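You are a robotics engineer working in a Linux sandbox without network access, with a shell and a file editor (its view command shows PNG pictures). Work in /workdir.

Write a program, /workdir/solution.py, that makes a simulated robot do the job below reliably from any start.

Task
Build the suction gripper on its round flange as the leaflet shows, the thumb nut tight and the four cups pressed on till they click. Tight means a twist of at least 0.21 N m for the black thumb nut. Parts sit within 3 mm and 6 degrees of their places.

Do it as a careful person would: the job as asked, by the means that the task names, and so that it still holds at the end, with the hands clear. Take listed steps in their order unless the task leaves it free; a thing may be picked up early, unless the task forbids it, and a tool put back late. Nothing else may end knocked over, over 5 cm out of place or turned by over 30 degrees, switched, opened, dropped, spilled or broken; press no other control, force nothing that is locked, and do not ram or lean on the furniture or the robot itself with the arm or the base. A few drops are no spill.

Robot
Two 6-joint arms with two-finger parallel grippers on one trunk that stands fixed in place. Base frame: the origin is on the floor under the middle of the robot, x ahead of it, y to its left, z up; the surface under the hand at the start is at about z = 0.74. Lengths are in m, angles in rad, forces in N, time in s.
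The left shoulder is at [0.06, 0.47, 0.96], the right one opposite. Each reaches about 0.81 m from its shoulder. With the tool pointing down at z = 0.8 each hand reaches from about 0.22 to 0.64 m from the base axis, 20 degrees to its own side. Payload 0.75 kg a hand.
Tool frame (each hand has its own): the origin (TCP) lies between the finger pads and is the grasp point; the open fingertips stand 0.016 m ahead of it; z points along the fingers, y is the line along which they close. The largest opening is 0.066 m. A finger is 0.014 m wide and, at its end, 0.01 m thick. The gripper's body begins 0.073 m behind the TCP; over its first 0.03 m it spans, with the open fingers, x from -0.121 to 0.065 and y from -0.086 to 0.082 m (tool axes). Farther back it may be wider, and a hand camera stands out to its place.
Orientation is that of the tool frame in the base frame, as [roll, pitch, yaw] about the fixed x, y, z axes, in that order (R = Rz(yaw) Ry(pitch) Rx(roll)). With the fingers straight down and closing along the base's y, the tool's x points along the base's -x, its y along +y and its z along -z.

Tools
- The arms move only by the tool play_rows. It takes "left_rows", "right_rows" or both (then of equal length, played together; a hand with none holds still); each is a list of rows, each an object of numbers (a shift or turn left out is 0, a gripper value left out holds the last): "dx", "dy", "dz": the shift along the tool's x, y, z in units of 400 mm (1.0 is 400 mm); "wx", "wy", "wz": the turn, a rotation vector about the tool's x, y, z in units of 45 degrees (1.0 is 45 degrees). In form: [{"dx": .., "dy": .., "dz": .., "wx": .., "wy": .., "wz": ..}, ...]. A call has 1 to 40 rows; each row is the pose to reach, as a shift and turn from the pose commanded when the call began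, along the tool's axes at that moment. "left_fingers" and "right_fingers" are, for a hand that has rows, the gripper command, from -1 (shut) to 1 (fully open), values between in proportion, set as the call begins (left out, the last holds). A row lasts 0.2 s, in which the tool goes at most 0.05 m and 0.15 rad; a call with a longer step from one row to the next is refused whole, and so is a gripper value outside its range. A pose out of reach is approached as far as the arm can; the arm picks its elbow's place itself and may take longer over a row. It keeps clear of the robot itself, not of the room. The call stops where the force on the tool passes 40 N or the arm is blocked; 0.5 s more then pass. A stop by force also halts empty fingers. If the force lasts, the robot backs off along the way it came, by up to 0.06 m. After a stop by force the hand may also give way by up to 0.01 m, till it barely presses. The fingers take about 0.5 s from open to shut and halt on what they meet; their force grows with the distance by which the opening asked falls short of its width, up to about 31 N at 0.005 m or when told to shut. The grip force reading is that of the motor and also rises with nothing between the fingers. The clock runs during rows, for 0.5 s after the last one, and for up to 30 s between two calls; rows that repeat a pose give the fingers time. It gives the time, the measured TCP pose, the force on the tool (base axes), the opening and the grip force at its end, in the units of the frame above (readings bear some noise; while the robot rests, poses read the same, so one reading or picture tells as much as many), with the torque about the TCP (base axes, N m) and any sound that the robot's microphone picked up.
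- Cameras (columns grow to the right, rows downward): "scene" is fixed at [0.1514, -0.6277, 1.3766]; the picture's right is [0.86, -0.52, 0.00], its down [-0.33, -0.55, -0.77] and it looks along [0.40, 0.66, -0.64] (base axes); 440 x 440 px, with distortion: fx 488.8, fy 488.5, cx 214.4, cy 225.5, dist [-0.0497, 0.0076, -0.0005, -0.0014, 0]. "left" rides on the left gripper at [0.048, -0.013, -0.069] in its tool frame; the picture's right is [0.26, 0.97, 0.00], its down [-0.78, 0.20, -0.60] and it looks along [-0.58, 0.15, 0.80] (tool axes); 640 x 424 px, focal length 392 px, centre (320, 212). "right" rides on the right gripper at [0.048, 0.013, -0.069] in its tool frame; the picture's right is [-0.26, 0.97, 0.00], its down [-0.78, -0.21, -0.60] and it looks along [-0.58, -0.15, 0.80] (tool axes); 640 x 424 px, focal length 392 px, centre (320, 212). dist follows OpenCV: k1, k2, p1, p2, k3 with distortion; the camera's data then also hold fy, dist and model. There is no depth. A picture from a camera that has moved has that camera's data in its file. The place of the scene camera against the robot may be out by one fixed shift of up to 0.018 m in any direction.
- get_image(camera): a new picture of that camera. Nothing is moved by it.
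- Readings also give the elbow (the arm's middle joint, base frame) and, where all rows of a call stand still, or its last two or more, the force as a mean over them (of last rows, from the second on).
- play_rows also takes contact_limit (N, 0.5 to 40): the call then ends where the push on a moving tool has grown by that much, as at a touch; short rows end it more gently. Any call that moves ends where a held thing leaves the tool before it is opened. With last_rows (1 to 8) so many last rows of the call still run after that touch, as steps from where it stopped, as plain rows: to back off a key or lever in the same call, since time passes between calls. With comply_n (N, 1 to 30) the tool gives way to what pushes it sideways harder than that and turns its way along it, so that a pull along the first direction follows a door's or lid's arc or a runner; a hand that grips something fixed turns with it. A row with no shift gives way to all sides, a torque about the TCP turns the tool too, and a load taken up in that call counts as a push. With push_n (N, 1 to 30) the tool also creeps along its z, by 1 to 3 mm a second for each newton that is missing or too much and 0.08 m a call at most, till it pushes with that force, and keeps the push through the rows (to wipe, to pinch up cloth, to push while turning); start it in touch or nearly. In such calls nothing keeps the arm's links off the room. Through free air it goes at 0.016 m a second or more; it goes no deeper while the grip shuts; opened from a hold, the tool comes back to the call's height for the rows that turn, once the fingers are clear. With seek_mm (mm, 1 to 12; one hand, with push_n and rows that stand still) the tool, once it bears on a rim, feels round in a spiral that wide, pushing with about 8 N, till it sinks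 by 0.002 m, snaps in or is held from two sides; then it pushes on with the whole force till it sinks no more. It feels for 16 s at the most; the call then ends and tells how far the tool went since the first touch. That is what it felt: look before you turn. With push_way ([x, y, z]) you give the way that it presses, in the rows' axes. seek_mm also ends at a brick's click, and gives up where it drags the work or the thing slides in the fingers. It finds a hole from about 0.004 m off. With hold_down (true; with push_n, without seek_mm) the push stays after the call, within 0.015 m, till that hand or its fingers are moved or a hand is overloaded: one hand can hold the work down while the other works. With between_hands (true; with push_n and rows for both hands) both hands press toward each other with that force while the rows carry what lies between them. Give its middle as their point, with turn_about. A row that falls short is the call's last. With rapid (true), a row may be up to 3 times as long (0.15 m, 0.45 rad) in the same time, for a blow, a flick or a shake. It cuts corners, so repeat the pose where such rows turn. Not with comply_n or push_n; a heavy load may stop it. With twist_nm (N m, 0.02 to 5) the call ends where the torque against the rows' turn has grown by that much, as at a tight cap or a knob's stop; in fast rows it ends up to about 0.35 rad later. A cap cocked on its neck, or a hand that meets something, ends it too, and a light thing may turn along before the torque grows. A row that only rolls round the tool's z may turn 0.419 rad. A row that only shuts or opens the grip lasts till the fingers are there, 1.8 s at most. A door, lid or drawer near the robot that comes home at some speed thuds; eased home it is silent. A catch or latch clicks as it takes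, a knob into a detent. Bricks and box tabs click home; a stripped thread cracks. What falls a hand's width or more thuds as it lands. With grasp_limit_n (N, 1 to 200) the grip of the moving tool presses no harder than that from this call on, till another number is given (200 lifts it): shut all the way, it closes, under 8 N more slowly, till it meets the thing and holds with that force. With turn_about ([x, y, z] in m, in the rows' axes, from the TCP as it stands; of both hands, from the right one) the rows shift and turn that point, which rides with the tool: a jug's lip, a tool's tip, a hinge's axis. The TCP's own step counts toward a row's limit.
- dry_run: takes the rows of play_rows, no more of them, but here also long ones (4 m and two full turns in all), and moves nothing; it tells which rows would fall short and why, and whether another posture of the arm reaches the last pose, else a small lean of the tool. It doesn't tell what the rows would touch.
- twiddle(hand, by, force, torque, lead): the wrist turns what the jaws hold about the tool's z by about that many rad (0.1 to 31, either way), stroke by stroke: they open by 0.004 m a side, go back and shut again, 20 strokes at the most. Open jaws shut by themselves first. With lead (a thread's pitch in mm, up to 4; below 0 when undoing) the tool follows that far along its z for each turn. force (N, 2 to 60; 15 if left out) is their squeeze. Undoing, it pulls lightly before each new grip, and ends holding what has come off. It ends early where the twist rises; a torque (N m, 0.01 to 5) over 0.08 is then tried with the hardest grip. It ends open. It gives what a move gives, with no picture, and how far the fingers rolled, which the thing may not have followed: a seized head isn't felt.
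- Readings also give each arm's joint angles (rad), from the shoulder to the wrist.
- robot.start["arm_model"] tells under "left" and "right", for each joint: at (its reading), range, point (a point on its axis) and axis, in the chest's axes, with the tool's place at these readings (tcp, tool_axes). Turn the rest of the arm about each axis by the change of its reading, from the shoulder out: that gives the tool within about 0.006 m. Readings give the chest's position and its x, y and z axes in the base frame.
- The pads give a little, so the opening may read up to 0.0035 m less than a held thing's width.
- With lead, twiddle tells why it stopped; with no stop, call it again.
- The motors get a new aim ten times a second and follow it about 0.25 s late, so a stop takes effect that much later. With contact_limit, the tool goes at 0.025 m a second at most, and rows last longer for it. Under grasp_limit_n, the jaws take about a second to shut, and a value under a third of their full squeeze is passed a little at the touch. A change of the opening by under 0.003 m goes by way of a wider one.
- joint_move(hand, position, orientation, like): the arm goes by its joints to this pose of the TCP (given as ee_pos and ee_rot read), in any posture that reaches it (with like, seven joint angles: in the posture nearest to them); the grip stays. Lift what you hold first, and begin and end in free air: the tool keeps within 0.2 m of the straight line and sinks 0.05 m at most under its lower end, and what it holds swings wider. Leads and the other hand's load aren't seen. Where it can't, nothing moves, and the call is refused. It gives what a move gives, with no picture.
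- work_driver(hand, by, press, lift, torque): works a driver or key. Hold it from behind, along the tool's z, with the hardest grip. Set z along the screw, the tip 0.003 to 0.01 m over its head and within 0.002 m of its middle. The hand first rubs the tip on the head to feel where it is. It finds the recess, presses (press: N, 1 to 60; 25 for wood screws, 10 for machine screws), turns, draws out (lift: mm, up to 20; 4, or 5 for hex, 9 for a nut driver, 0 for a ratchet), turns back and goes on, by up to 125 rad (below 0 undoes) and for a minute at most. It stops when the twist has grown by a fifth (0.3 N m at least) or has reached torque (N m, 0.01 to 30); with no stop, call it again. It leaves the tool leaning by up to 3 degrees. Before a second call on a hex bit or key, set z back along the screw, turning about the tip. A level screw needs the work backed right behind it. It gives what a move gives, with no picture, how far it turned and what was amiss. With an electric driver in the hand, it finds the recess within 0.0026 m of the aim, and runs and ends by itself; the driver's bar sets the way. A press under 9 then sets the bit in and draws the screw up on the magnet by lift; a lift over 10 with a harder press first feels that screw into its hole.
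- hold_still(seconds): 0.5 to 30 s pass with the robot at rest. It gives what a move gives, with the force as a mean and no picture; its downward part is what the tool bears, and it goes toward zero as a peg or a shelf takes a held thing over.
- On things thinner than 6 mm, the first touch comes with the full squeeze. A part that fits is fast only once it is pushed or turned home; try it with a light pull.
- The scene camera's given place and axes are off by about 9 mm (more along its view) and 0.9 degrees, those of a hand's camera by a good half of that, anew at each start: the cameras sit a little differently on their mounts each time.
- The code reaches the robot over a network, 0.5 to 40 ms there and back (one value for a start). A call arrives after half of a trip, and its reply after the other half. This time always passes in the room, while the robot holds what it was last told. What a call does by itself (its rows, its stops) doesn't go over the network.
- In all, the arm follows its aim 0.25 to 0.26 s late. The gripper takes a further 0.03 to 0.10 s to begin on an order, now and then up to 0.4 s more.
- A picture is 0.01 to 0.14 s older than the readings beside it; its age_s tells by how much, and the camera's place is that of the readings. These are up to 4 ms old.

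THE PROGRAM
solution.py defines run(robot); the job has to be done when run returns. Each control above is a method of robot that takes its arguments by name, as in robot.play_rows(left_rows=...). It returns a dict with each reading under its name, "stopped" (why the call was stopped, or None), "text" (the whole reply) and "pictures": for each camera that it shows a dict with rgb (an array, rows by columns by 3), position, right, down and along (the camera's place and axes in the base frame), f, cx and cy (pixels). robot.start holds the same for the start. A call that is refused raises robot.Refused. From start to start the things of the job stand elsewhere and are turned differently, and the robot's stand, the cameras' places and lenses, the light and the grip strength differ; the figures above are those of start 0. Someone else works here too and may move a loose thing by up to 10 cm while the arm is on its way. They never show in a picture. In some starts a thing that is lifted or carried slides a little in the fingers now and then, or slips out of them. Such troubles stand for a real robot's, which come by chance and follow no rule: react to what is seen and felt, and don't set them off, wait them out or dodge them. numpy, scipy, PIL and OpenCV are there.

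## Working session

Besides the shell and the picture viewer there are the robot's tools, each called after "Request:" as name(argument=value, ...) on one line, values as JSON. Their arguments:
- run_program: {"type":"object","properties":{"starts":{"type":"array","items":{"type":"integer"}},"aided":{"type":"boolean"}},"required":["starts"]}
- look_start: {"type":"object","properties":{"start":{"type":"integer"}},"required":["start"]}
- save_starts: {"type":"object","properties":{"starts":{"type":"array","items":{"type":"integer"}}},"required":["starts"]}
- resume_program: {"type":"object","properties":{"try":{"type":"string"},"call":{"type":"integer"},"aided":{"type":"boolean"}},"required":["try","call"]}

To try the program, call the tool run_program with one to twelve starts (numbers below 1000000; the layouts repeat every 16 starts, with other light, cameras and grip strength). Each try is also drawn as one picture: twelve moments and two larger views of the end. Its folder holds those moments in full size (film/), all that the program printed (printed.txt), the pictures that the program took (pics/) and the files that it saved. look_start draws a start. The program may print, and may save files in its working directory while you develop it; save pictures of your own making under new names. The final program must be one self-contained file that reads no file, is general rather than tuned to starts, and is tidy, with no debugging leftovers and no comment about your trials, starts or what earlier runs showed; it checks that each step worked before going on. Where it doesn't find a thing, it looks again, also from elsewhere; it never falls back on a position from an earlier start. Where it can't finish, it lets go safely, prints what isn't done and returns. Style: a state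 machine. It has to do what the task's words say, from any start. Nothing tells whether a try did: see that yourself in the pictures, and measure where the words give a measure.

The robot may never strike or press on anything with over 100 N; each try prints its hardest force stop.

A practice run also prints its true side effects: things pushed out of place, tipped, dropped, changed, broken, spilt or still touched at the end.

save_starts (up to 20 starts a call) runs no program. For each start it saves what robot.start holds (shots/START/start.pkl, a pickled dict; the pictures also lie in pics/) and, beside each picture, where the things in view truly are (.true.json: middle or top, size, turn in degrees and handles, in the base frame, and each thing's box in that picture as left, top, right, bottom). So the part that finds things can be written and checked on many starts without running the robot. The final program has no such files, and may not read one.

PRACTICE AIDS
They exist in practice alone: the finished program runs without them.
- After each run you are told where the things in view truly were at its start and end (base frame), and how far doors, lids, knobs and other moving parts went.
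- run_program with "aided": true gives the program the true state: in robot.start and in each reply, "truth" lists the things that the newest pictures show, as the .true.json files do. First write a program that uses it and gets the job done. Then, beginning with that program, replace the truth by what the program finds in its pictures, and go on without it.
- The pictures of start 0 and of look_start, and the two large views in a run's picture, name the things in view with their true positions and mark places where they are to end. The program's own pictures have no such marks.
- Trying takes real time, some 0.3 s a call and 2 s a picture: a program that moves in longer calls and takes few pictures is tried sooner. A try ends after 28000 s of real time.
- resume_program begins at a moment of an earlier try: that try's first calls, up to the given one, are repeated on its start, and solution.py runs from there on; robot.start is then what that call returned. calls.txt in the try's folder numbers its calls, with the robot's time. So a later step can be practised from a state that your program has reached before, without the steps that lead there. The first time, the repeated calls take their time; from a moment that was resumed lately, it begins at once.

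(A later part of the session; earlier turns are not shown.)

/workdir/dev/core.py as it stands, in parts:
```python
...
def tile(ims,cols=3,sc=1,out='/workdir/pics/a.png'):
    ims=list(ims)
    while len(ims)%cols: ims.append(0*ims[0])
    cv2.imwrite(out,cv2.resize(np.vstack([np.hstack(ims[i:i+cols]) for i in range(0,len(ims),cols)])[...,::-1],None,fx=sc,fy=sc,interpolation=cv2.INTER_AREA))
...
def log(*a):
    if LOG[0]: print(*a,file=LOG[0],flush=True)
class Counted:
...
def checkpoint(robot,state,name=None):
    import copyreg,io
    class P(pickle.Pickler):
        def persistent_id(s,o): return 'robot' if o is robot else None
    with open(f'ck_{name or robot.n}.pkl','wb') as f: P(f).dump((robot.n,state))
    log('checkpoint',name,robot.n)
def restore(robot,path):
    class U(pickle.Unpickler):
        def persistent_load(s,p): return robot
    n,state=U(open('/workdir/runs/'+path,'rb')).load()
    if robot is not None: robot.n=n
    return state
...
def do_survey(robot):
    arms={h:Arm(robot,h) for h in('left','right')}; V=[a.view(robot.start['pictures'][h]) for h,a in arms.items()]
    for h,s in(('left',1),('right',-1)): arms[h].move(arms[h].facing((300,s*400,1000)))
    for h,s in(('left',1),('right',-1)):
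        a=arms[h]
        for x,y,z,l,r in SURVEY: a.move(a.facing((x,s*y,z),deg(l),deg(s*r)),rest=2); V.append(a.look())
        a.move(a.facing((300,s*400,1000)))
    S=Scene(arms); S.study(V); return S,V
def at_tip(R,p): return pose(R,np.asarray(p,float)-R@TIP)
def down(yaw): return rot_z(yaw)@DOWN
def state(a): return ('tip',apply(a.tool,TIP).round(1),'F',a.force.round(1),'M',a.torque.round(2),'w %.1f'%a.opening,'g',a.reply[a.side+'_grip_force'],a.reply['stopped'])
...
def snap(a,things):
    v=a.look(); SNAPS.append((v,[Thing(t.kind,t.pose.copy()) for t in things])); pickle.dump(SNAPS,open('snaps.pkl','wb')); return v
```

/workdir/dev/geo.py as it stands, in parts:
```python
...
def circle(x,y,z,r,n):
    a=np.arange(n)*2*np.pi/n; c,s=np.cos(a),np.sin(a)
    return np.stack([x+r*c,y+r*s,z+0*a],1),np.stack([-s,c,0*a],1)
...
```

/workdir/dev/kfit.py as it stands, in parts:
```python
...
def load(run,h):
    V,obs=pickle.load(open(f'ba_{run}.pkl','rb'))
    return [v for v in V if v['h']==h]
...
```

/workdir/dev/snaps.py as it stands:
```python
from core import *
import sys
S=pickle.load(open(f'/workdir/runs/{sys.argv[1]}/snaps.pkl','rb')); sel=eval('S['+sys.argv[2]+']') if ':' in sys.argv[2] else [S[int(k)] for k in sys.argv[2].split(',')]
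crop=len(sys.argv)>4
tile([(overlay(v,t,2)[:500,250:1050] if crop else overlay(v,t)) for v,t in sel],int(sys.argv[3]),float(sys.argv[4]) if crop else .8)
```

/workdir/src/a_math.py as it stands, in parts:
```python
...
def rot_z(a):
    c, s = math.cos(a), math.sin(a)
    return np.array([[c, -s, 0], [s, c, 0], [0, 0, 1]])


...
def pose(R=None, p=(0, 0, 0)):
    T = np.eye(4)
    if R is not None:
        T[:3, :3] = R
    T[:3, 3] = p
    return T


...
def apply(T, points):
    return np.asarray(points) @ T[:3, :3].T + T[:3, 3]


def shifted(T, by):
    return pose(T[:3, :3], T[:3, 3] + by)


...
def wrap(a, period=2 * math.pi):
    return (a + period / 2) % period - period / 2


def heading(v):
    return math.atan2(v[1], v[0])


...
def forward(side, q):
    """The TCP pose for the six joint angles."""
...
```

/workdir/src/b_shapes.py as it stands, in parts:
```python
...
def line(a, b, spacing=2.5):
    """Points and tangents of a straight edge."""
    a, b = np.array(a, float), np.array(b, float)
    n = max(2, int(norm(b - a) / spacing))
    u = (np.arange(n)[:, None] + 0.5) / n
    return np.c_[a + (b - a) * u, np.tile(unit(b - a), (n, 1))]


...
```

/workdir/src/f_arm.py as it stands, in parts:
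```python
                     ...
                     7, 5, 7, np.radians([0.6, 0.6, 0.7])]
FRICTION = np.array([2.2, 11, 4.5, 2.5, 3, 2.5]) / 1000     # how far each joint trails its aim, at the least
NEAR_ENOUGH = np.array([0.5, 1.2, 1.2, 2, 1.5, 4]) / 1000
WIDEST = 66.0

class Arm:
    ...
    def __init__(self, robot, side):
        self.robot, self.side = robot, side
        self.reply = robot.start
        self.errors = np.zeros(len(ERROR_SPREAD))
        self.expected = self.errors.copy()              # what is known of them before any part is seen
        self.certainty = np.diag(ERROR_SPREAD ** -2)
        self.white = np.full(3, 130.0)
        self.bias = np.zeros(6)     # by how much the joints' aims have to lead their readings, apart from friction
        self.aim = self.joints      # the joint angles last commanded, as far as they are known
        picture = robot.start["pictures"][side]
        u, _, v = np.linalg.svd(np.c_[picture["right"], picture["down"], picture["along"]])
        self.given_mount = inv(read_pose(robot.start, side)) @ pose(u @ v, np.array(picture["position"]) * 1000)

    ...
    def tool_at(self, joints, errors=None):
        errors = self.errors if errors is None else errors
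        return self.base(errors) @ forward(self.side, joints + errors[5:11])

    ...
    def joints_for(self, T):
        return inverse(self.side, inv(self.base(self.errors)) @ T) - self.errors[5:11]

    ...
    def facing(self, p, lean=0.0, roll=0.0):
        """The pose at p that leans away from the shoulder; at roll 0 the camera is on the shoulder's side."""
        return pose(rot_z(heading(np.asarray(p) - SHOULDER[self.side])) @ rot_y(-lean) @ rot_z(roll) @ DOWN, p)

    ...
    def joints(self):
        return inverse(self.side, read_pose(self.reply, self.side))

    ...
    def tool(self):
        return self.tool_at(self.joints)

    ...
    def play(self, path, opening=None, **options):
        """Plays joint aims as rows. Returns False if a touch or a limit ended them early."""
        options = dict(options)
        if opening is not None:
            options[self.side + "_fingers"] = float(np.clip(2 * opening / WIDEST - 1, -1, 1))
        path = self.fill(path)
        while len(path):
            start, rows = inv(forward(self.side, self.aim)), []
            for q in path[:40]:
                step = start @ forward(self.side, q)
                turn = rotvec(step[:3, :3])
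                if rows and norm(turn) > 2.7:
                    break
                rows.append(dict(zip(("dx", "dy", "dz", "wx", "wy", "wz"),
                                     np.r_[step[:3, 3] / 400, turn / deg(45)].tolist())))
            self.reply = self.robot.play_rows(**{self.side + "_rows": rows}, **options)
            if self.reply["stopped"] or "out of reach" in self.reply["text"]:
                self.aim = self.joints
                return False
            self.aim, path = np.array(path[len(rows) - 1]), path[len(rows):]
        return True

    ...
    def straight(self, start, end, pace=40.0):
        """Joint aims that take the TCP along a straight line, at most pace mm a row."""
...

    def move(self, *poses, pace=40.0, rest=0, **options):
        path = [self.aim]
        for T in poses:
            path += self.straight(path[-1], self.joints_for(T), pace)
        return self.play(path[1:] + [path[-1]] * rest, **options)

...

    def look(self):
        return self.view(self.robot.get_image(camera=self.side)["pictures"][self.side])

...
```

```bash
cd /workdir; export OMP_NUM_THREADS=1 OPENBLAS_NUM_THREADS=1; cat runs/009_start30/log.txt; grep -A1 seek_mm runs/009_start30/replies.txt; cd dev; python3 snaps.py 009_start30 : 3 0.6
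```

```text
checkpoint survey 32
tip [496.2 153.4 811. ] F [0.5 0.4 1.8] M [0.06 0.08 0.04] w 30.0 g 0.0 None
pin [-0.198  0.342  0.04   0.    -0.     0.002] [0.538]
   settle [-0.6 -0.2  0.1] [-1. -0. -0.] [ 1.  2. -3.  1.  2. -0.]
   settle [-1.5  1.3 -1.5] [ 3.  6. -1.] [ 0.  1. -6.  1. -0. -2.]
   settle [ 0.2 -0.1 -0.3] [-1. -0.  1.] [-0.  0. -5.  2.  0. -2.]
tip [494.6 154.7 775.7] F [-4.5  4.3 -0.2] M [ 0.03  0.05 -0.05] w 30.0 g 0.1 None
   settle [ 0.7 -0.3  0.8] [ 0. -0.  2.] [-0. -1. -0.  2. -3. -0.]
   settle [ 1.9 -1.2  0.5] [-4. -7.  0.] [-0. -2.  3.  1.  1.  0.]
   settle [-1.   0.7  0. ] [5. 6. 0.] [-0. -3.  5.  1. -7.  1.]
   settle [-0.1  0.1 -0.1] [3. 1. 1.] [  0.  -5.   8.  -1. -10.   3.]
tip [494.3 155.  757.9] F [0.1 0.8 0.3] M [0.07 0.07 0.01] w 30.0 g 0.0 None
tip [495.7 153.9 758.1] F [ 3.3 -3.1  3.5] M [0.12 0.12 0.01] w 6.8 g 20.9 None
checkpoint gripped 45
tip [491.1 157.3 848.9] F [-1.2  0.7 -2.8] M [-0.04 -0.12  0.01] w 6.8 g 21.0 None
   settle [ 2.8 -0.   2.4] [-9. -7.  1.] [-4. -0.  7.  1. -4. -2.]
   settle [0.1 0.2 0.5] [ 1. -2.  1.] [-3.  1.  7. -1. -5.  1.]
flange [-0.187  0.329  0.214 -0.     0.    -0.   ] [0.819]
   settle [-0.5 -0.5 -0.1] [ 0. -0.  1.] [-2.  1.  7. -2. -4.  3.]
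   settle [-1.2  0.8 -0.4] [5. 3. 1.] [-1.  0.  6. -3. -8.  6.]
   settle [ 1.7 -0.7 -0.5] [-6. -6. -7.] [-2.  0.  5. -3.  1. -1.]
   settle [ 0.2 -0.  -0.5] [-0. -2.  1.] [-2.  0.  4. -4.  3.  1.]
tip [375.  158.2 802.6] F [ 0.6 -0.2 -0.2] M [-0.11 -0.1  -0.01] w 6.8 g 21.1 None [ 0.2 -0.1  2.5]
checkpoint over 56
tip [376.8 154.4 794.5] F [-1.3  0.   5.1] M [0.02 0.08 0.03] w 6.8 g 20.8 stopped in row 5 (left hand): it sank and bears again, or is held from two sides; the commanded pose is now the measured one [ 2.1 -4.  -5.7]
tip [377.2 154.6 794.4] F [ 0.6 -0.6  1. ] M [0.04 0.05 0.03] w 19.4 g 0.0 None
tip [373.3 159.6 833. ] F [-1.4  0.6 -2.3] M [-0.09 -0.08 -0.03] w 19.4 g 0.0 None [ -0.624 -17.296 -14.591  -2.848   5.299  -1.081]
# 57 play_rows {'left_rows': 5, 'push_n': 8, 'seek_mm': 4}
   t: 118.3 | left_ft_force: [-1.3, 0.0, 5.1] | left_mean force: [0.86, 0.46, 9.1] | left_gripper_width: 0.0068 | left_grip_force: 20.8 | right_ft_force: [0.7, 0.4, 0.7] | right_mean force: [0.73, 0.28, -0.17] | right_gripper_width: 0.0662 | right_grip_force: 0.1 | left joints allow a turn about the tool's z of: [3.665, -2.443] | the left tool went since the first touch: [-0.0009, -0.0014, -0.0055] | stopped in row 5 (left hand): it sank and bears again, or is held from two sides; the commanded pose is now the measured one
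```

View /workdir/pics/a.png

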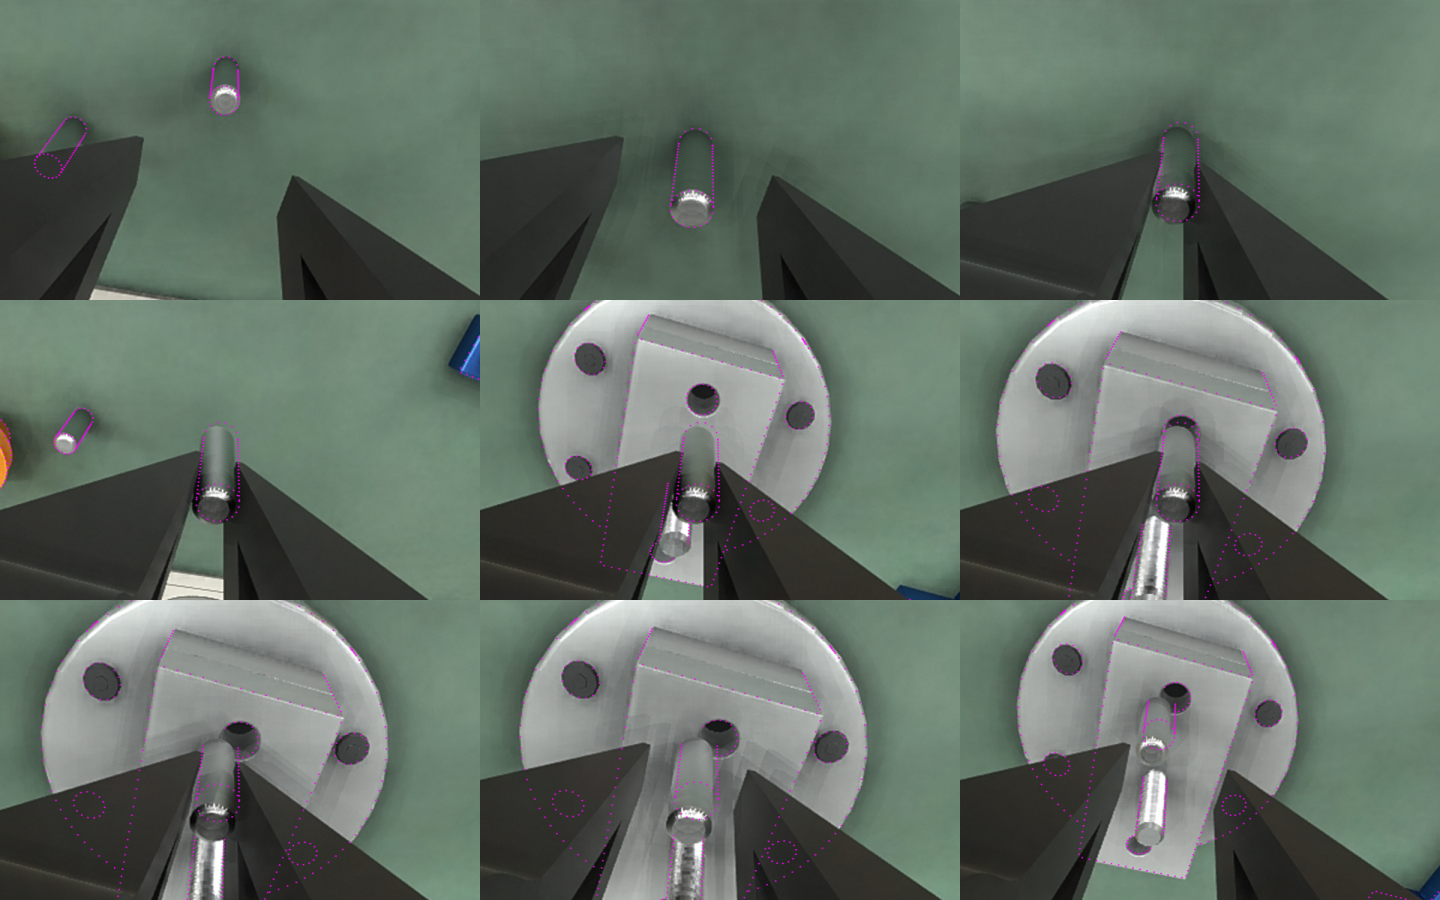

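```bash
cd /workdir; cat > solution.py <<'E'
import sys; sys.path.insert(0,'/workdir/dev')
from core import *
@guarded
def run(robot):
    S,held,pin=restore(robot,'009_start30/ck_over.pkl')
    a=S.arms['left']; fl=S.all('flange')[0]; pin=[t for t in S.all('pin') if t.pose[2,3]>760][0]
    hole=apply(fl.pose,[HOLE_X,0,BLOCK_TOP]); P=pose(None,hole)@pose(rot_z(heading(pin.pose[:3,0])))@inv(held)
    Rz=rot_z(-a.joints[0])
    def descend(P,hs,gain=.7,tag=''):
        off=np.array([0,0,-7.]); out=[]
        for h in hs:
            a.move(shifted(P,UP*h+off),rest=1); e=apply(a.tool,held[:3,3])-apply(P,held[:3,3])
            out.append((Rz@e).round(1).tolist())
            if h>1: off=off-gain*(e-UP*h)*(1,1,.5)
            if tag: log(tag,h,(Rz@e).round(1),*state(a)[2:])
        return out,off
    rng=np.random.default_rng(1)
    for k in range(6):
        Q=shifted(P,np.r_[rng.uniform(-15,15,2),35]); a.move(shifted(Q,np.r_[rng.uniform(-30,30,2),50]))
        o,off=descend(Q,(30,20,13,8,4,2)); o2=[]
        for i in range(3): a.play([a.aim]*2); o2.append((Rz@(apply(a.tool,held[:3,3])-apply(Q,held[:3,3]))).round(1).tolist())
        log(o,'hold',o2)
    Q=shifted(P,fl.pose[:3,1]*11); a.move(shifted(Q,UP*45))
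    descend(Q,(25,15,8,4,2,0,-2,-4,-6,-8,-10,-12,-14,-16),tag='top'); pin.pose=a.tool@held; snap(a,S.things)
    a.move(shifted(Q,UP*30)); a.move(shifted(P,UP*45)); pin.pose=a.tool@held; snap(a,S.things)
    descend(P,(25,15,8,4,2,0,-2,-4,-7,-10,-13,-16,-19,-22),tag='hole'); pin.pose=a.tool@held; snap(a,S.things)
    a.play([a.aim]*3,opening=20); log(*state(a)); snap(a,S.things)
    a.move(shifted(a.tool,UP*50),rest=1); snap(a,S.things)
E
```

```text
(no output)
```

Request:
resume_program(try="009_start30", call=56)

```text
start 30: the program ran to its end; ended at 197 s after 98 calls; force stops 0; side effects: none; picture: runs/010_start30/film.png
truly, at the start (base frame, m): gripper flange middle [0.402, 0.155, 0.777], turned -12.0 degrees; dowel pin middle [0.496, 0.157, 0.755], turned -103.0 degrees; dowel pin middle [0.519, 0.106, 0.755], turned -121.0 degrees; red gasket middle [0.285, 0.134, 0.742], turned -55.0 degrees; blue cup frame middle [0.442, 0.313, 0.758], turned -15.0 degrees; thick washer middle [0.292, 0.025, 0.742], turned -159.0 degrees; black thumb nut middle [0.293, -0.143, 0.747], turned -124.0 degrees; orange suction cup middle [0.305, 0.23, 0.754], turned 77.0 degrees; orange suction cup middle [0.355, -0.06, 0.753], turned 34.0 degrees; orange suction cup middle [0.498, -0.261, 0.754], turned 136.0 degrees; orange suction cup middle [0.527, 0.066, 0.754], turned 6.0 degrees; wooden rest block middle [0.325, 0.3, 0.747], turned -90.0 degrees; wooden parts board middle [0.431, -0.08, 0.749], turned -93.0 degrees; gripper leaflet middle [0.692, 0.143, 0.873], turned -99.0 degrees
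truly, at the end (base frame, m): gripper flange middle [0.402, 0.159, 0.777], turned -16.0 degrees; dowel pin middle [0.376, 0.167, 0.783], turned -118.0 degrees; dowel pin middle [0.519, 0.106, 0.755], turned -121.0 degrees; red gasket middle [0.285, 0.134, 0.742], turned -55.0 degrees; blue cup frame middle [0.442, 0.313, 0.758], turned -15.0 degrees; thick washer middle [0.292, 0.025, 0.742], turned -159.0 degrees; black thumb nut middle [0.293, -0.143, 0.747], turned -124.0 degrees; orange suction cup middle [0.305, 0.23, 0.754], turned 77.0 degrees; orange suction cup middle [0.355, -0.06, 0.753], turned 34.0 degrees; orange suction cup middle [0.498, -0.261, 0.754], turned 136.0 degrees; orange suction cup middle [0.527, 0.066, 0.754], turned 6.0 degrees; wooden rest block middle [0.325, 0.3, 0.747], turned -90.0 degrees; wooden parts board middle [0.431, -0.08, 0.749], turned -93.0 degrees; new element middle [0.395, -0.49, 0.767], turned -90.0 degrees; gripper leaflet middle [0.692, 0.143, 0.873], turned -99.0 degrees; clogged element middle [0.435, -0.64, 0.799], turned -90.0 degrees
```

```bash
cd /workdir; export OMP_NUM_THREADS=1 OPENBLAS_NUM_THREADS=1; sed 's/ w 6.8 g//; s/None//' runs/010_start30/log.txt; cd dev; python3 snaps.py 010_start30 : 3 0.6
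```

```text
[[-3.5, 3.7, 27.3], [-0.8, 2.0, 18.5], [1.9, -0.7, 12.6], [4.7, -0.9, 9.8], [0.9, -0.8, 4.2], [1.4, -0.8, 2.8]] hold [[1.1, -0.8, 2.6], [0.9, -0.8, 2.2], [0.7, -0.8, 1.9]]
[[2.4, 3.2, 22.1], [0.6, -0.1, 16.5], [0.9, -0.5, 14.1], [-0.9, -0.6, 9.7], [0.5, -0.4, 7.0], [0.6, -0.6, 2.8]] hold [[0.3, -0.6, 2.5], [0.2, -0.6, 2.3], [0.0, -0.7, 2.0]]
[[4.4, 1.8, 29.2], [1.3, 0.6, 20.4], [-0.5, -0.2, 13.7], [-0.9, -0.6, 8.3], [-0.8, -0.6, 2.8], [-1.0, -0.8, 0.7]] hold [[-1.0, -0.8, 0.5], [-1.0, -0.8, 0.3], [-1.0, -0.8, 0.2]]
[[0.9, -2.6, 30.5], [2.0, -0.6, 21.1], [1.2, 0.4, 12.9], [0.8, 0.2, 7.5], [0.3, 0.3, 3.2], [0.0, 0.5, 1.0]] hold [[-0.3, 0.6, 0.6], [-0.6, 0.6, -0.0], [-0.9, 0.7, -0.3]]
[[3.8, -2.0, 29.3], [0.8, -1.6, 19.6], [0.9, -0.2, 12.8], [-0.4, 1.1, 8.3], [-0.5, 1.0, 3.8], [0.5, 1.0, 2.8]] hold [[0.2, 1.0, 2.4], [-0.1, 1.1, 2.0], [-0.3, 1.1, 1.7]]
[[-4.4, 1.7, 23.5], [-0.2, 0.3, 16.0], [1.6, 0.3, 11.7], [3.9, -0.0, 10.5], [3.8, -0.3, 7.2], [-1.3, -0.4, 0.4]] hold [[-1.5, -0.5, 0.2], [-1.7, -0.5, 0.0], [-1.9, -0.4, -0.3]]
top 25 [ 0.8  2.3 23.9] F [ 0.5 -0.8  1.1] M [0.09 0.1  0.02] 20.9 
top 15 [ 1.6  1.1 14.1] F [0.8 0.2 1.1] M [0.06 0.11 0.  ] 21.1 
top 8 [ 0.4 -0.7  8.2] F [0.6 0.1 1. ] M [0.06 0.05 0.  ] 20.7 
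top 4 [ 0.5 -1.   4.1] F [ 0.3 -0.5  1.4] M [ 0.08  0.09 -0.01] 21.8 
top 2 [ 0.5 -0.8  2.9] F [ 0.8 -0.6  2.3] M [0.07 0.1  0.01] 21.2 
top 0 [ 0.3 -0.7 -0.3] F [-0.1 -0.6  1.7] M [0.07 0.12 0.04] 21.2 
top -2 [ 0.7 -0.7 -0.5] F [ 0.4 -0.2  7.4] M [0.11 0.16 0.01] 21.2 
top -4 [ 1.1 -0.7 -0.6] F [-1.2  1.   9.9] M [0.12 0.22 0.07] 21.5 
top -6 [ 1.8 -0.5 -0.8] F [-1.5  2.2 10.6] M [ 0.14  0.2  -0.01] 21.1 
top -8 [ 2.8  0.  -1.3] F [-1.8  2.  12.5] M [ 0.12  0.17 -0.05] 20.4 
top -10 [ 3.6  0.3 -2.9] F [ 0.1  2.  12.8] M [ 0.18  0.16 -0.02] 21.1 
top -12 [ 4.   0.4 -4.7] F [-2.4  2.7 13.1] M [ 0.16  0.16 -0.01] 20.9 
top -14 [ 4.6  0.3 -5.8] F [-0.2  2.4 13.3] M [ 0.13  0.18 -0.01] 20.6 
top -16 [ 5.3  0.8 -7.1] F [ 0.   1.9 14.2] M [0.14 0.15 0.04] 20.5 
hole 25 [ 4.6 -0.7 24.8] F [ 1.2 -1.1  1.2] M [0.1  0.08 0.01] 20.1 
hole 15 [ 1.6 -0.7 15.6] F [ 0.8 -1.5  1.3] M [0.07 0.09 0.02] 20.8 
hole 8 [-0.2 -0.8  8.1] F [ 1.4 -1.7  0.6] M [0.09 0.07 0.  ] 20.7 
hole 4 [-0.7  0.4  3.7] F [0.7 0.2 2. ] M [0.07 0.09 0.02] 21.9 
hole 2 [-0.4  0.5  0.8] F [-0.1 -0.3  1.6] M [0.08 0.07 0.01] 21.2 
hole 0 [-0.7  0.4 -0.9] F [1.2 0.2 1.2] M [0.09 0.08 0.01] 21.2 
hole -2 [-1.   0.6 -3.4] F [ 0.1 -0.5  0.6] M [0.05 0.09 0.03] 21.3 
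hole -4 [-0.3  0.5 -4.7] F [-0.2 -0.2  2.2] M [0.08 0.12 0.02] 21.3 
hole -7 [ 0.   0.6 -6.9] F [ 0.3 -0.8  1.2] M [ 0.08  0.08 -0.03] 21.5 
hole -10 [ 0.5  0.6 -7.6] F [ 0.9 -0.7 10.5] M [0.13 0.22 0.  ] 20.7 
hole -13 [ 2.2  1.7 -8.7] F [ 3.3 -0.2  4.9] M [0.05 0.08 0.02] 20.7 
hole -16 [  1.5   1.8 -15.3] F [ 1.2 -1.6  2.5] M [ 0.03  0.06 -0.04] 21.2 
hole -19 [  1.5   1.7 -17.5] F [ 1.7 -0.3  8.4] M [0.15 0.07 0.03] 20.5 
hole -22 [  1.7   1.7 -17.6] F [-1.1  1.2 16.9] M [ 0.29  0.19 -0.02] 21.0 
tip [377.  158.4 782.8] F [ 0.8 -0.5  1. ] M [0.06 0.05 0.  ] w 20.1 g 0.1 
```

View /workdir/pics/a.png

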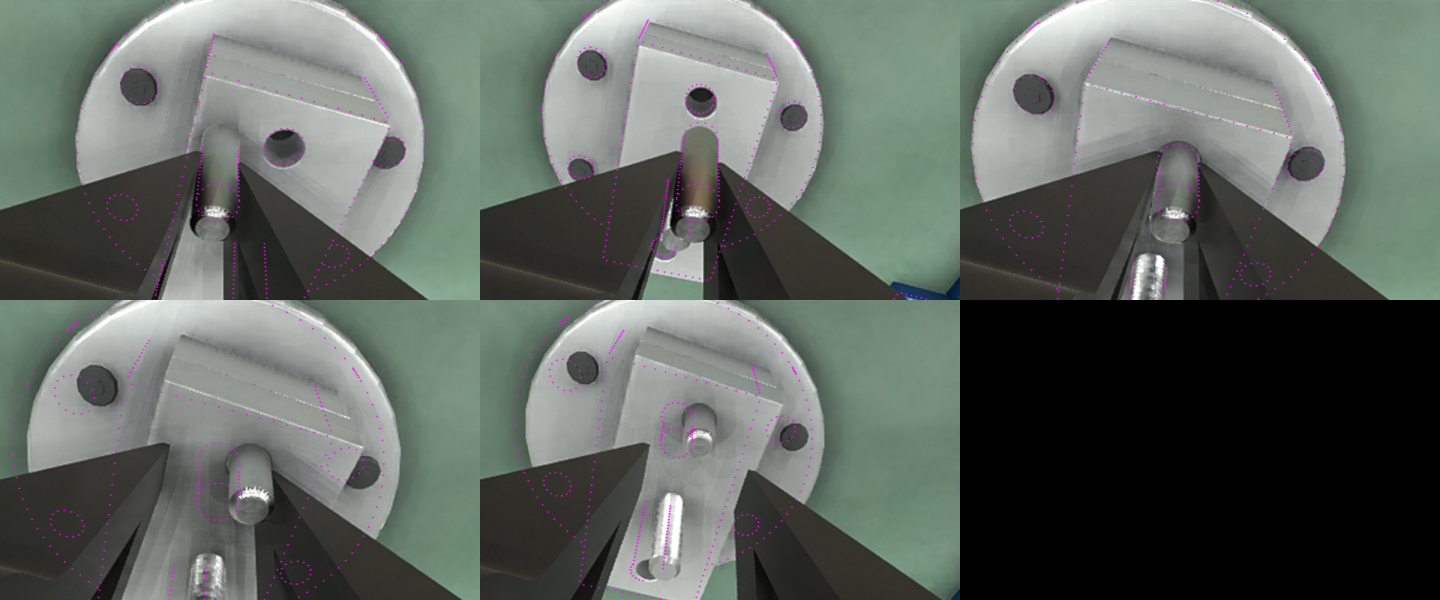

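```bash
cd /workdir; cat > solution.py <<'E'
import sys; sys.path.insert(0,'/workdir/dev')
from core import *
@guarded
def run(robot):
    rng=np.random.default_rng(1); L=[]
    for h,p in(('left',(400,150,900)),('right',(330,30,900)),('left',(300,300,900))):
        a=Arm(robot,h); T=a.facing(p,0,.3); R=T[:3,:3]
        rpy=[math.atan2(R[2,1],R[2,2]),-math.asin(R[2,0]),math.atan2(R[1,0],R[0,0])]
        a.reply=robot.joint_move(hand=h,position=(T[:3,3]/1000).tolist(),orientation=rpy); a.aim=q0=a.joints_for(T); log(a.reply['text'][-300:])
        D=[(a.aim,a.joints,a.reply[h+'_joint angles'],a.reply['t'])]; d=np.zeros(6)
        for k in range(130):
            s=rng.choice([0,.3,.3,1,1,2]); d=d*(1-.08*s)+s*rng.normal(size=6)*np.array([4,12,9,7,7,7])/1000
            a.play([q0+d]*2); D.append((a.aim,a.joints,a.reply[h+'_joint angles'],a.reply['t']))
        L.append(D); a.move(a.facing((300,400 if h=='left' else -400,1000)))
    pickle.dump(L,open('steps.pkl','wb'))
E
```

```text
(no output)
```

Request:
run_program(starts=[30,33])

```text
start 30: the program ran to its end; ended at 383 s after 396 calls; force stops 0; side effects: none; picture: runs/011_start30/film.png
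truly, at the start (base frame, m): gripper flange middle [0.402, 0.155, 0.777], turned -12.0 degrees; dowel pin middle [0.496, 0.157, 0.755], turned -103.0 degrees; dowel pin middle [0.519, 0.106, 0.755], turned -121.0 degrees; red gasket middle [0.285, 0.134, 0.742], turned -55.0 degrees; blue cup frame middle [0.442, 0.313, 0.758], turned -15.0 degrees; thick washer middle [0.292, 0.025, 0.742], turned -159.0 degrees; black thumb nut middle [0.293, -0.143, 0.747], turned -124.0 degrees; orange suction cup middle [0.305, 0.23, 0.754], turned 77.0 degrees; orange suction cup middle [0.355, -0.06, 0.753], turned 34.0 degrees; orange suction cup middle [0.498, -0.261, 0.754], turned 136.0 degrees; orange suction cup middle [0.527, 0.066, 0.754], turned 6.0 degrees; wooden rest block middle [0.325, 0.3, 0.747], turned -90.0 degrees; wooden parts board middle [0.431, -0.08, 0.749], turned -93.0 degrees; gripper leaflet middle [0.692, 0.143, 0.873], turned -99.0 degrees
truly, at the end (base frame, m): gripper flange middle [0.402, 0.155, 0.777], turned -12.0 degrees; dowel pin middle [0.496, 0.157, 0.755], turned -103.0 degrees; dowel pin middle [0.519, 0.106, 0.755], turned -121.0 degrees; blue cup frame middle [0.442, 0.313, 0.758], turned -15.0 degrees; orange suction cup middle [0.305, 0.23, 0.754], turned 77.0 degrees; orange suction cup middle [0.355, -0.06, 0.753], turned 34.0 degrees; orange suction cup middle [0.498, -0.261, 0.754], turned 136.0 degrees; orange suction cup middle [0.527, 0.066, 0.754], turned 6.0 degrees; new element middle [0.395, -0.49, 0.767], turned -90.0 degrees; wooden rest block middle [0.325, 0.3, 0.747], turned -90.0 degrees; clogged element middle [0.435, -0.64, 0.799], turned -90.0 degrees; wooden parts board middle [0.431, -0.08, 0.749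], turned -93.0 degrees

start 33: the program ran to its end; ended at 374 s after 396 calls; force stops 0; side effects: none; picture: runs/011_start33/film.png
truly, at the start (base frame, m): gripper flange middle [0.35, 0.138, 0.777], turned -151.0 degrees; dowel pin middle [0.425, -0.236, 0.755], turned -7.0 degrees; red gasket middle [0.534, 0.171, 0.751], turned 33.0 degrees; blue cup frame middle [0.465, 0.301, 0.758], turned -169.0 degrees; thick washer middle [0.372, -0.191, 0.742], turned 148.0 degrees; black thumb nut middle [0.507, 0.142, 0.747], turned -157.0 degrees; orange suction cup middle [0.314, -0.148, 0.754], turned 121.0 degrees; orange suction cup middle [0.54, 0.031, 0.754], turned 135.0 degrees; orange suction cup middle [0.454, 0.099, 0.754], turned 86.0 degrees; orange suction cup middle [0.563, -0.147, 0.754], turned 167.0 degrees; wooden parts board middle [0.435, -0.075, 0.749], turned -90.0 degrees; wooden rest block middle [0.325, 0.3, 0.747], turned -90.0 degrees
truly, at the end (base frame, m): gripper flange middle [0.35, 0.138, 0.777], turned -151.0 degrees; red gasket middle [0.534, 0.171, 0.751], turned 33.0 degrees; blue cup frame middle [0.465, 0.301, 0.758], turned -169.0 degrees; thick washer middle [0.372, -0.191, 0.742], turned 148.0 degrees; black thumb nut middle [0.507, 0.142, 0.747], turned -157.0 degrees; orange suction cup middle [0.314, -0.148, 0.754], turned 121.0 degrees; orange suction cup middle [0.54, 0.031, 0.754], turned 135.0 degrees; orange suction cup middle [0.454, 0.099, 0.754], turned 86.0 degrees; orange suction cup middle [0.563, -0.147, 0.754], turned 167.0 degrees; wooden rest block middle [0.325, 0.3, 0.747], turned -90.0 degrees; new element middle [0.395, -0.49, 0.767], turned -90.0 degrees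; clogged element middle [0.435, -0.64, 0.799], turned -90.0 degrees; red mushroom head middle [0.345, 0.66, 0.754], turned -90.0 degrees; white fuse middle [0.47, 0.673, 0.765], turned -90.0 degrees; orange lamp lens middle [0.31, 0.73, 0.751], turned -90.0 degrees; grey fuse cap middle [0.38, 0.73, 0.754], turned -90.0 degrees
```

```bash
cd /workdir/dev; export OMP_NUM_THREADS=1 OPENBLAS_NUM_THREADS=1; head -c 700 ../runs/011_start30/log.txt; cat > fr3.py <<'E'
from core import *
im=np.full((6*170,6*270,3),255,np.uint8); c=0
for st in(30,33):
    for D in pickle.load(open(f'../runs/011_start{st}/steps.pkl','rb')):
        A=np.array([d[0] for d in D])*1000;Q=np.array([d[1] for d in D])*1000
        pre=A[1:]-Q[:-1]; post=A[1:]-Q[1:]
        for j in range(6):
            o=np.array([c*270+135,j*170+85]); s=3.5 if j==1 else 6
            for k in range(-20,21,5): cv2.line(im,(o[0]-130,int(o[1]-k*s)),(o[0]+130,int(o[1]-k*s)),(225,225,225) if k else (0,0,0)) if abs(k*s)<80 else 0
            cv2.line(im,(o[0],o[1]-80),(o[0],o[1]+80),(0,0,0)); cv2.line(im,(o[0]-70,o[1]+70),(o[0]+70,o[1]-70),(0,200,0))
            for x,y in zip(pre[:,j],post[:,j]):
                if abs(x*s)<133: cv2.circle(im,(int(o[0]+x*s),int(o[1]-y*s)),2,(255,0,0),-1)
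        c+=1
tile([im],1)
J=np.array([d[2] for d in D])[:,[0,1,3,4,5,6]]; print(((J-Q/1000)*1000).std(0)); print(np.unique(J[:,0])[:12])
E
python3 fr3.py
```

```text
6]
right_wrist_torque: [-0.05, 0.03, 0.01]
right_gripper_width: 0.0662
right_grip_force: 0.1
right_joint angles: [0.92, 0.363, 0.0, 1.152, 0.0, 1.641, 0.918]
right_elbow: [0.1593, -0.3401, 1.2218]
chest position: [0.0001, -0.0003, 0.96]
chest axes: [[1.0, 0.0, 0.0], [0.0, 1.0, 0.0], [0.0, 0.0, 1.0]]
ight_wrist_torque: [-0.04, 0.0, -0.03]
right_gripper_width: 0.0662
right_grip_force: 0.0
right_joint angles: [1.073, 0.878, 0.0, 0.738, -0.002, 1.55, -0.297]
right_elbow: [0.1864, -0.2339, 1.1059]
chest position: [0.0001, -0.0003, 0.96]
chest axes: [[1.0, 0.0, 0.0], [0.0, 1.0, 0.0], [0.0, 0.0, 1.0]]
ight_wrist_torque: [0.02, -0.11, 0.0]
right_gripper_width: 0.0662
right_grip_force: 0.1
right_join[27.025  0.894  0.853 42.61   0.907 56.336]
[0.597 0.599 0.6   0.602 0.604 0.606 0.607 0.609 0.611 0.613 0.614 0.616]
```

View /workdir/pics/a.png

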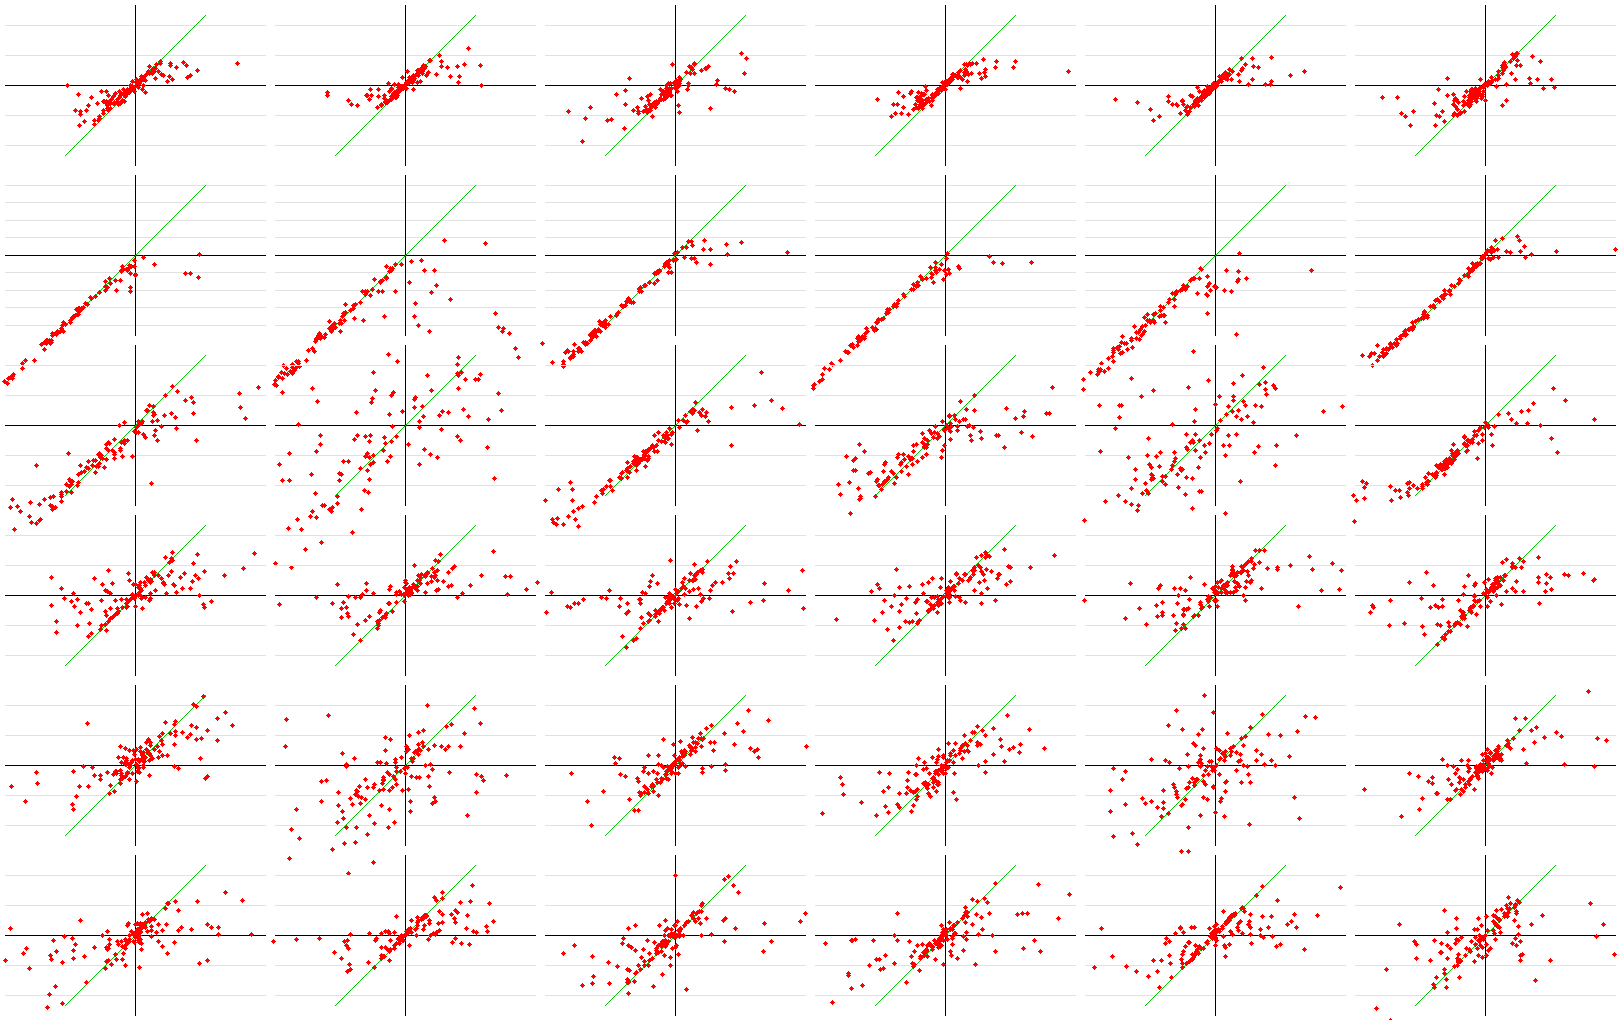

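```bash
cd /workdir/dev; export OMP_NUM_THREADS=1 OPENBLAS_NUM_THREADS=1; cat > fr4.py <<'E'
from core import *
from scipy.optimize import least_squares
for st in(30,33):
    for D,h in zip(pickle.load(open(f'../runs/011_start{st}/steps.pkl','rb')),('left','right','left')):
        A=np.array([d[0] for d in D])*1000;Q=np.array([d[1] for d in D])*1000; J=np.array([d[2] for d in D])*1000
        pre=A[1:]-Q[:-1]; post=A[1:]-Q[1:]; R=[];P=[]
        for j in range(6):
            f=lambda p:p[3]+(np.clip(pre[:,j],p[0],p[1])-p[3])*p[2]-post[:,j]
            r=least_squares(lambda p:np.r_[f(p),(p[3]-(p[0]+p[1])/2)*.3],[-4-(j==1)*30,4,.9,0],loss='soft_l1'); R.append(r.fun[:-1]); P.append(r.x)
        R=np.array(R).T; T=forward(h,Q[0]/1000); Jc=np.array([gap(T,forward(h,Q[0]/1000+d*1e-3)) for d in np.eye(6)]).T; Rz=rot_z(-Q[0,0]/1000)
        E=R@Jc.T; E=np.c_[E[:,:3]@Rz.T,E[:,3:]@Rz.T*1000]
        print(st,h,'j2',J[:,2].min(),J[:,2].max(),(J[:,[0,1,3,4,5,6]]-Q).std(0).round(1)); print('  ',*['%.1f..%.1f(%.2f)'%tuple(p[:3]) for p in P]); print('   res',R.std(0).round(1),'cart',E.std(0).round(2),'ac',np.array([np.corrcoef(E[1:,k],E[:-1,k])[0,1] for k in range(6)]).round(2))
print(np.c_[J[:14],Q[:14]].round(0))
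E
python3 fr4.py
```

```text
30 left j2 0.0 0.0 [15.4  0.8  1.1 30.   1.1 36.6]
   -6.0..3.5(0.74) -45.4..-3.5(0.96) -15.7..5.5(0.81) -2.7..3.3(0.85) -5.1..8.3(0.64) -3.5..1.8(0.85)
   res [1.  1.4 2.1 2.2 2.3 2.6] cart [0.5  0.44 0.65 2.05 2.29 2.25] ac [-0.02  0.09 -0.17  0.08 -0.11  0.28]
30 right j2 0.0 0.0 [0.6 1.1 2.  0.9 1.7 0.8]
   -2.8..3.3(0.86) -56.8..-4.1(0.97) -16.7..13.6(0.74) -3.8..3.3(0.83) -7.1..2.3(0.80) -2.6..2.8(0.84)
   res [0.9 3.4 7.6 1.7 4.6 1.8] cart [0.96 0.46 2.09 1.74 4.7  1.75] ac [ 0.05  0.02  0.14 -0.06 -0.01  0.05]
30 left j2 0.0 0.0 [25.5  0.9  0.8 43.3  0.8 54.5]
   -4.5..2.7(0.86) -29.8..2.1(0.96) -16.2..3.5(0.87) -2.6..2.7(0.87) -4.1..3.9(0.90) -6.8..3.0(0.87)
   res [1.5 1.6 1.6 2.2 2.1 2.8] cart [0.48 0.46 0.42 1.82 2.09 1.98] ac [ 0.11  0.23  0.21  0.21 -0.    0.2 ]
33 left j2 0.0 0.0 [16.3  0.7  1.1 28.8  1.2 36.8]
   -3.5..3.5(0.81) -46.9..-2.8(0.97) -11.0..0.9(0.85) -3.0..5.3(0.76) -5.5..4.3(0.84) -4.3..4.0(0.82)
   res [0.9 1.1 2.1 2.  2.  2.4] cart [0.48 0.44 0.57 1.92 2.05 2.06] ac [ 0.03 -0.07  0.19 -0.04 -0.02  0.15]
33 right j2 0.0 0.0 [0.6 1.1 1.9 0.8 1.5 0.8]
   -4.2..2.4(0.84) -52.7..-6.9(0.98) -8.5..3.1(0.90) -3.5..6.2(0.75) -9.6..2.7(0.61) -4.8..2.7(0.84)
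   res [0.8 2.1 5.8 1.9 4.5 2.2] cart [0.7  0.43 1.45 1.91 3.55 2.06] ac [0.09 0.11 0.13 0.02 0.09 0.01]
33 left j2 0.0 0.0 [27.   0.9  0.9 42.6  0.9 56.3]
   -4.2..4.3(0.83) -29.4..1.9(0.96) -11.5..0.9(0.91) -5.1..3.6(0.90) -3.9..5.5(0.84) -4.2..3.2(0.95)
   res [1.5 1.1 1.4 2.1 1.9 3. ] cart [0.4  0.38 0.37 1.8  1.98 2.12] ac [0.08 0.04 0.03 0.01 0.03 0.11]
[[ 609.  -59.    0. 2201.    2. 1005.  291. -609.  -59. 2201.   -1. 1005. -293.]
 [ 623.  -58.    0. 2201.    3. 1004.  295. -624.  -57. 2201.   -2. 1005. -296.]
 [ 623.  -58.    0. 2203.    9. 1004.  298. -623.  -58. 2202.   -7. 1005. -300.]
 [ 625.  -58.    0. 2215.   -5. 1000.  297. -625.  -58. 2215.    6.  999. -298.]
 [ 627.  -58.    0. 2215.   -5. 1000.  295. -625.  -58. 2215.    6.  999. -295.]
 [ 627.  -58.    0. 2215.   -5. 1000.  295. -625.  -58. 2215.    6.  998. -295.]
 [ 625.  -58.    0. 2215.  -12.  998.  295. -625.  -58. 2215.   12.  997. -296.]
 [ 623.  -58.    0. 2215.  -12.  997.  295. -624.  -59. 2216.   13.  995. -296.]
 [ 623.  -63.    0. 2215.  -12.  993.  295. -623.  -64. 2214.   13.  992. -296.]
 [ 616.  -70.    0. 2201.  -33.  984.  297. -615.  -70. 2202.   32.  983. -297.]
 [ 616.  -70.    0. 2192.  -33.  983.  304. -616.  -70. 2193.   33.  980. -304.]
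 [ 616.  -72.    0. 2192.  -33.  981.  304. -616.  -72. 2192.   34.  981. -305.]
 [ 621.  -72.    0. 2192.  -44.  981.  311. -621.  -73. 2192.   43.  980. -310.]
 [ 614.  -73.    0. 2196.  -33. 1018.  305. -615.  -74. 2196.   33. 1018. -306.]]
```

```bash
cd /workdir; export OMP_NUM_THREADS=1 OPENBLAS_NUM_THREADS=1
python3 - <<'E'
s=open('src/f_arm.py').read()
i=s.index('FRICTION ='); j=s.index('WIDEST =')
s=s[:i]+'''# How far each joint's aim has to lead it when it turns back, stands and turns on; and the misses not worth a move.
LEADS = np.array([[-3.3, -36, -12, -3, -4.5, -3.3], [0, -12, -3, 0, 0, 0], [3.3, -2, 3, 3, 4, 3.3]]) / 1000
NEAR_ENOUGH = np.array([1.2, 1.5, 1.5, 1, 1, 3]) / 1000
'''+s[j:]
s=s.replace("        self.bias = np.zeros(6)     # by how much the joints' aims have to lead their readings, apart from friction\n","        self.leads = LEADS.copy()\n")
s=s.replace('''            if self.reply["stopped"] or "out of reach" in self.reply["text"]:''','''            if self.reply["stopped"] or "is now the measured" in self.reply["text"]:''')
i=s.index('    def move(self'); j=s.index('    def look(self')
s=s[:i]+'''    def follow(self, path, rest=1, **options):
        """Takes the joints along the path, leading each by as much as its friction holds it back."""
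        first = at = self.joints
        aims = []
        for q in path:
            way = (np.sign(q - at) * (np.abs(q - at) > NEAR_ENOUGH)).astype(int)
            at = np.where(way, q, at)
            aims.append(at + self.leads[way + 1, range(6)])
        if not self.play(aims + aims[-1:] * rest, **options):
            return False
        if rest and not options:
            learn = np.clip(self.aim - self.joints - self.leads[way + 1, range(6)], -0.008, 0.008)
            self.leads[way + 1, range(6)] += 0.3 * learn * (way != 0)
        return True

    def move(self, *poses, pace=40.0, **options):
        path = [self.joints]
        for T in poses:
            path += self.straight(path[-1], self.joints_for(T), pace)
        return self.follow(path[1:], **options)

    def jump(self, T):
        """Goes to a pose in free air by the joints; after that the commanded pose is known exactly."""
        self.aim = self.joints_for(T)
        T = forward(self.side, self.aim)
        angles = [math.atan2(T[2, 1], T[2, 2]), -math.asin(T[2, 0]), math.atan2(T[1, 0], T[0, 0])]
        self.reply = self.robot.joint_move(hand=self.side, position=(T[:3, 3] / 1000).tolist(), orientation=angles)

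    def settle(self, T, point=TIP, across=0.5, along=1.5, tries=6):
        """Brings a point of the tool to where the pose T has it. The wrist makes up for small misses of the arm."""
        for _ in range(tries):
            miss = apply(self.tool, point) - apply(T, point)
            log("   settle", (rot_z(-self.joints[0]) @ miss).round(1), (gap(T, self.tool)[3:] * 1000).round())
            if norm(miss[:2]) < across and abs(miss[2]) < along and norm(gap(T, self.tool)[3:]) < 0.02:
                return True
            goal = self.joints_for(T)
            if norm(miss[:2]) < 2.5 and abs(miss[2]) < along and norm(gap(T, self.tool)[3:]) < 0.015:
                goal[:5] = self.joints[:5]
                slopes = np.array([apply(self.tool_at(goal + step), point) - apply(self.tool_at(goal), point)
                                   for step in np.eye(6)[3:5] * 1e-3]).T[:2] / 1e-3
                goal[3:5] -= np.linalg.solve(slopes, miss[:2])
            if not self.follow(self.straight(self.joints, goal)):
                break
        return False

'''+s[j:]
s=s.replace("        first = at = self.joints\n","        at = self.joints\n")
open('src/f_arm.py','w').write(s)
s=open('dev/core.py').read()
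s=s.replace("arms[h].move(arms[h].facing((300,s*400,1000)))","arms[h].jump(arms[h].facing((300,s*400,1000)))").replace("deg(s*r)),rest=2)","deg(s*r)),rest=1)")
open('dev/core.py','w').write(s)
E
cat > solution.py <<'E'
import sys; sys.path.insert(0,'/workdir/dev')
from core import *
@guarded
def run(robot):
    S,V=do_survey(robot); checkpoint(robot,S,'survey')
    a=S.arms['left']; fl=S.all('flange')[0]; pins=sorted(S.all('pin'),key=lambda t:-t.pose[1,3])
    yaw=heading(fl.pose[:3,0]); yaw=wrap(yaw-heading(fl.pose[:2,3]-SHOULDER['left'][:2]),math.pi)+heading(fl.pose[:2,3]-SHOULDER['left'][:2])
    def err(P,pt): return (rot_z(-a.joints[0])@(apply(a.tool,pt)-apply(P,pt))).round(1)
    for pin,s in zip(pins,(1,-1)):
        G=at_tip(down(yaw),pin.pose[:3,3]+UP*18)
        a.move(shifted(G,UP*100),shifted(G,UP*45),opening=30); log(err(G,TIP))
        v=a.look(); fit(pin,[v],S.things,STANDING)
        G=at_tip(down(yaw),pin.pose[:3,3]+UP*18)
        a.move(shifted(G,UP*18)); a.settle(shifted(G,UP*18),across=1); a.move(G,pace=10); a.settle(G)
        a.follow([a.joints]*3,opening=0); log('shut',err(G,TIP),*state(a)[2:]); held=inv(a.tool)@pin.pose; pt=held[:3,3]
        def place(): return pose(rot_z(heading((a.tool@held)[:3,0])),apply(fl.pose,[s*HOLE_X,0,BLOCK_TOP]))@inv(held)
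        P=place(); a.move(shifted(G,UP*95),shifted(P,UP*55),shifted(P,UP*25)); log(err(P,pt)); pin.pose=a.tool@held; v=snap(a,S.things)
        fit(fl,[v],S.things,STANDING); P=place(); checkpoint(robot,(S,held,pin),'over%d'%s)
        if s==1:
            rng=np.random.default_rng(1)
            for k in range(6):
                Q=shifted(P,np.r_[rng.uniform(-15,15,2),36]); a.move(shifted(Q,np.r_[rng.uniform(-30,30,2),50])); a.move(shifted(Q,UP*25)); a.move(shifted(Q,UP*3),pace=10); a.settle(shifted(Q,UP*3),pt)
                a.move(Q,pace=1); e=err(Q,pt); a.move(shifted(Q,-UP*3),pace=1); log('then',e,err(Q,pt))
            a.move(shifted(P,UP*50),shifted(P,UP*25)); log((a.leads*1000).round(1))
        Q=shifted(P,[0,0,3] if s==1 else [1.2,1.2,3])
        a.move(Q,pace=10); a.settle(Q,pt); a.move(shifted(Q,-UP*2),pace=1); log('near',err(P,pt),*state(a)[2:])
        a.play([a.aim]*5,push_n=3,seek_mm=3); pin.pose=a.tool@held; log('seek',err(P,pt),*state(a)[2:],a.reply['text'].split('first touch')[-1][:30]); snap(a,S.things)
        a.follow([a.joints]*3,opening=20); a.move(shifted(a.tool,UP*50)); snap(a,S.things)
    checkpoint(robot,S,'pins')
E
```

```text
(no output)
```

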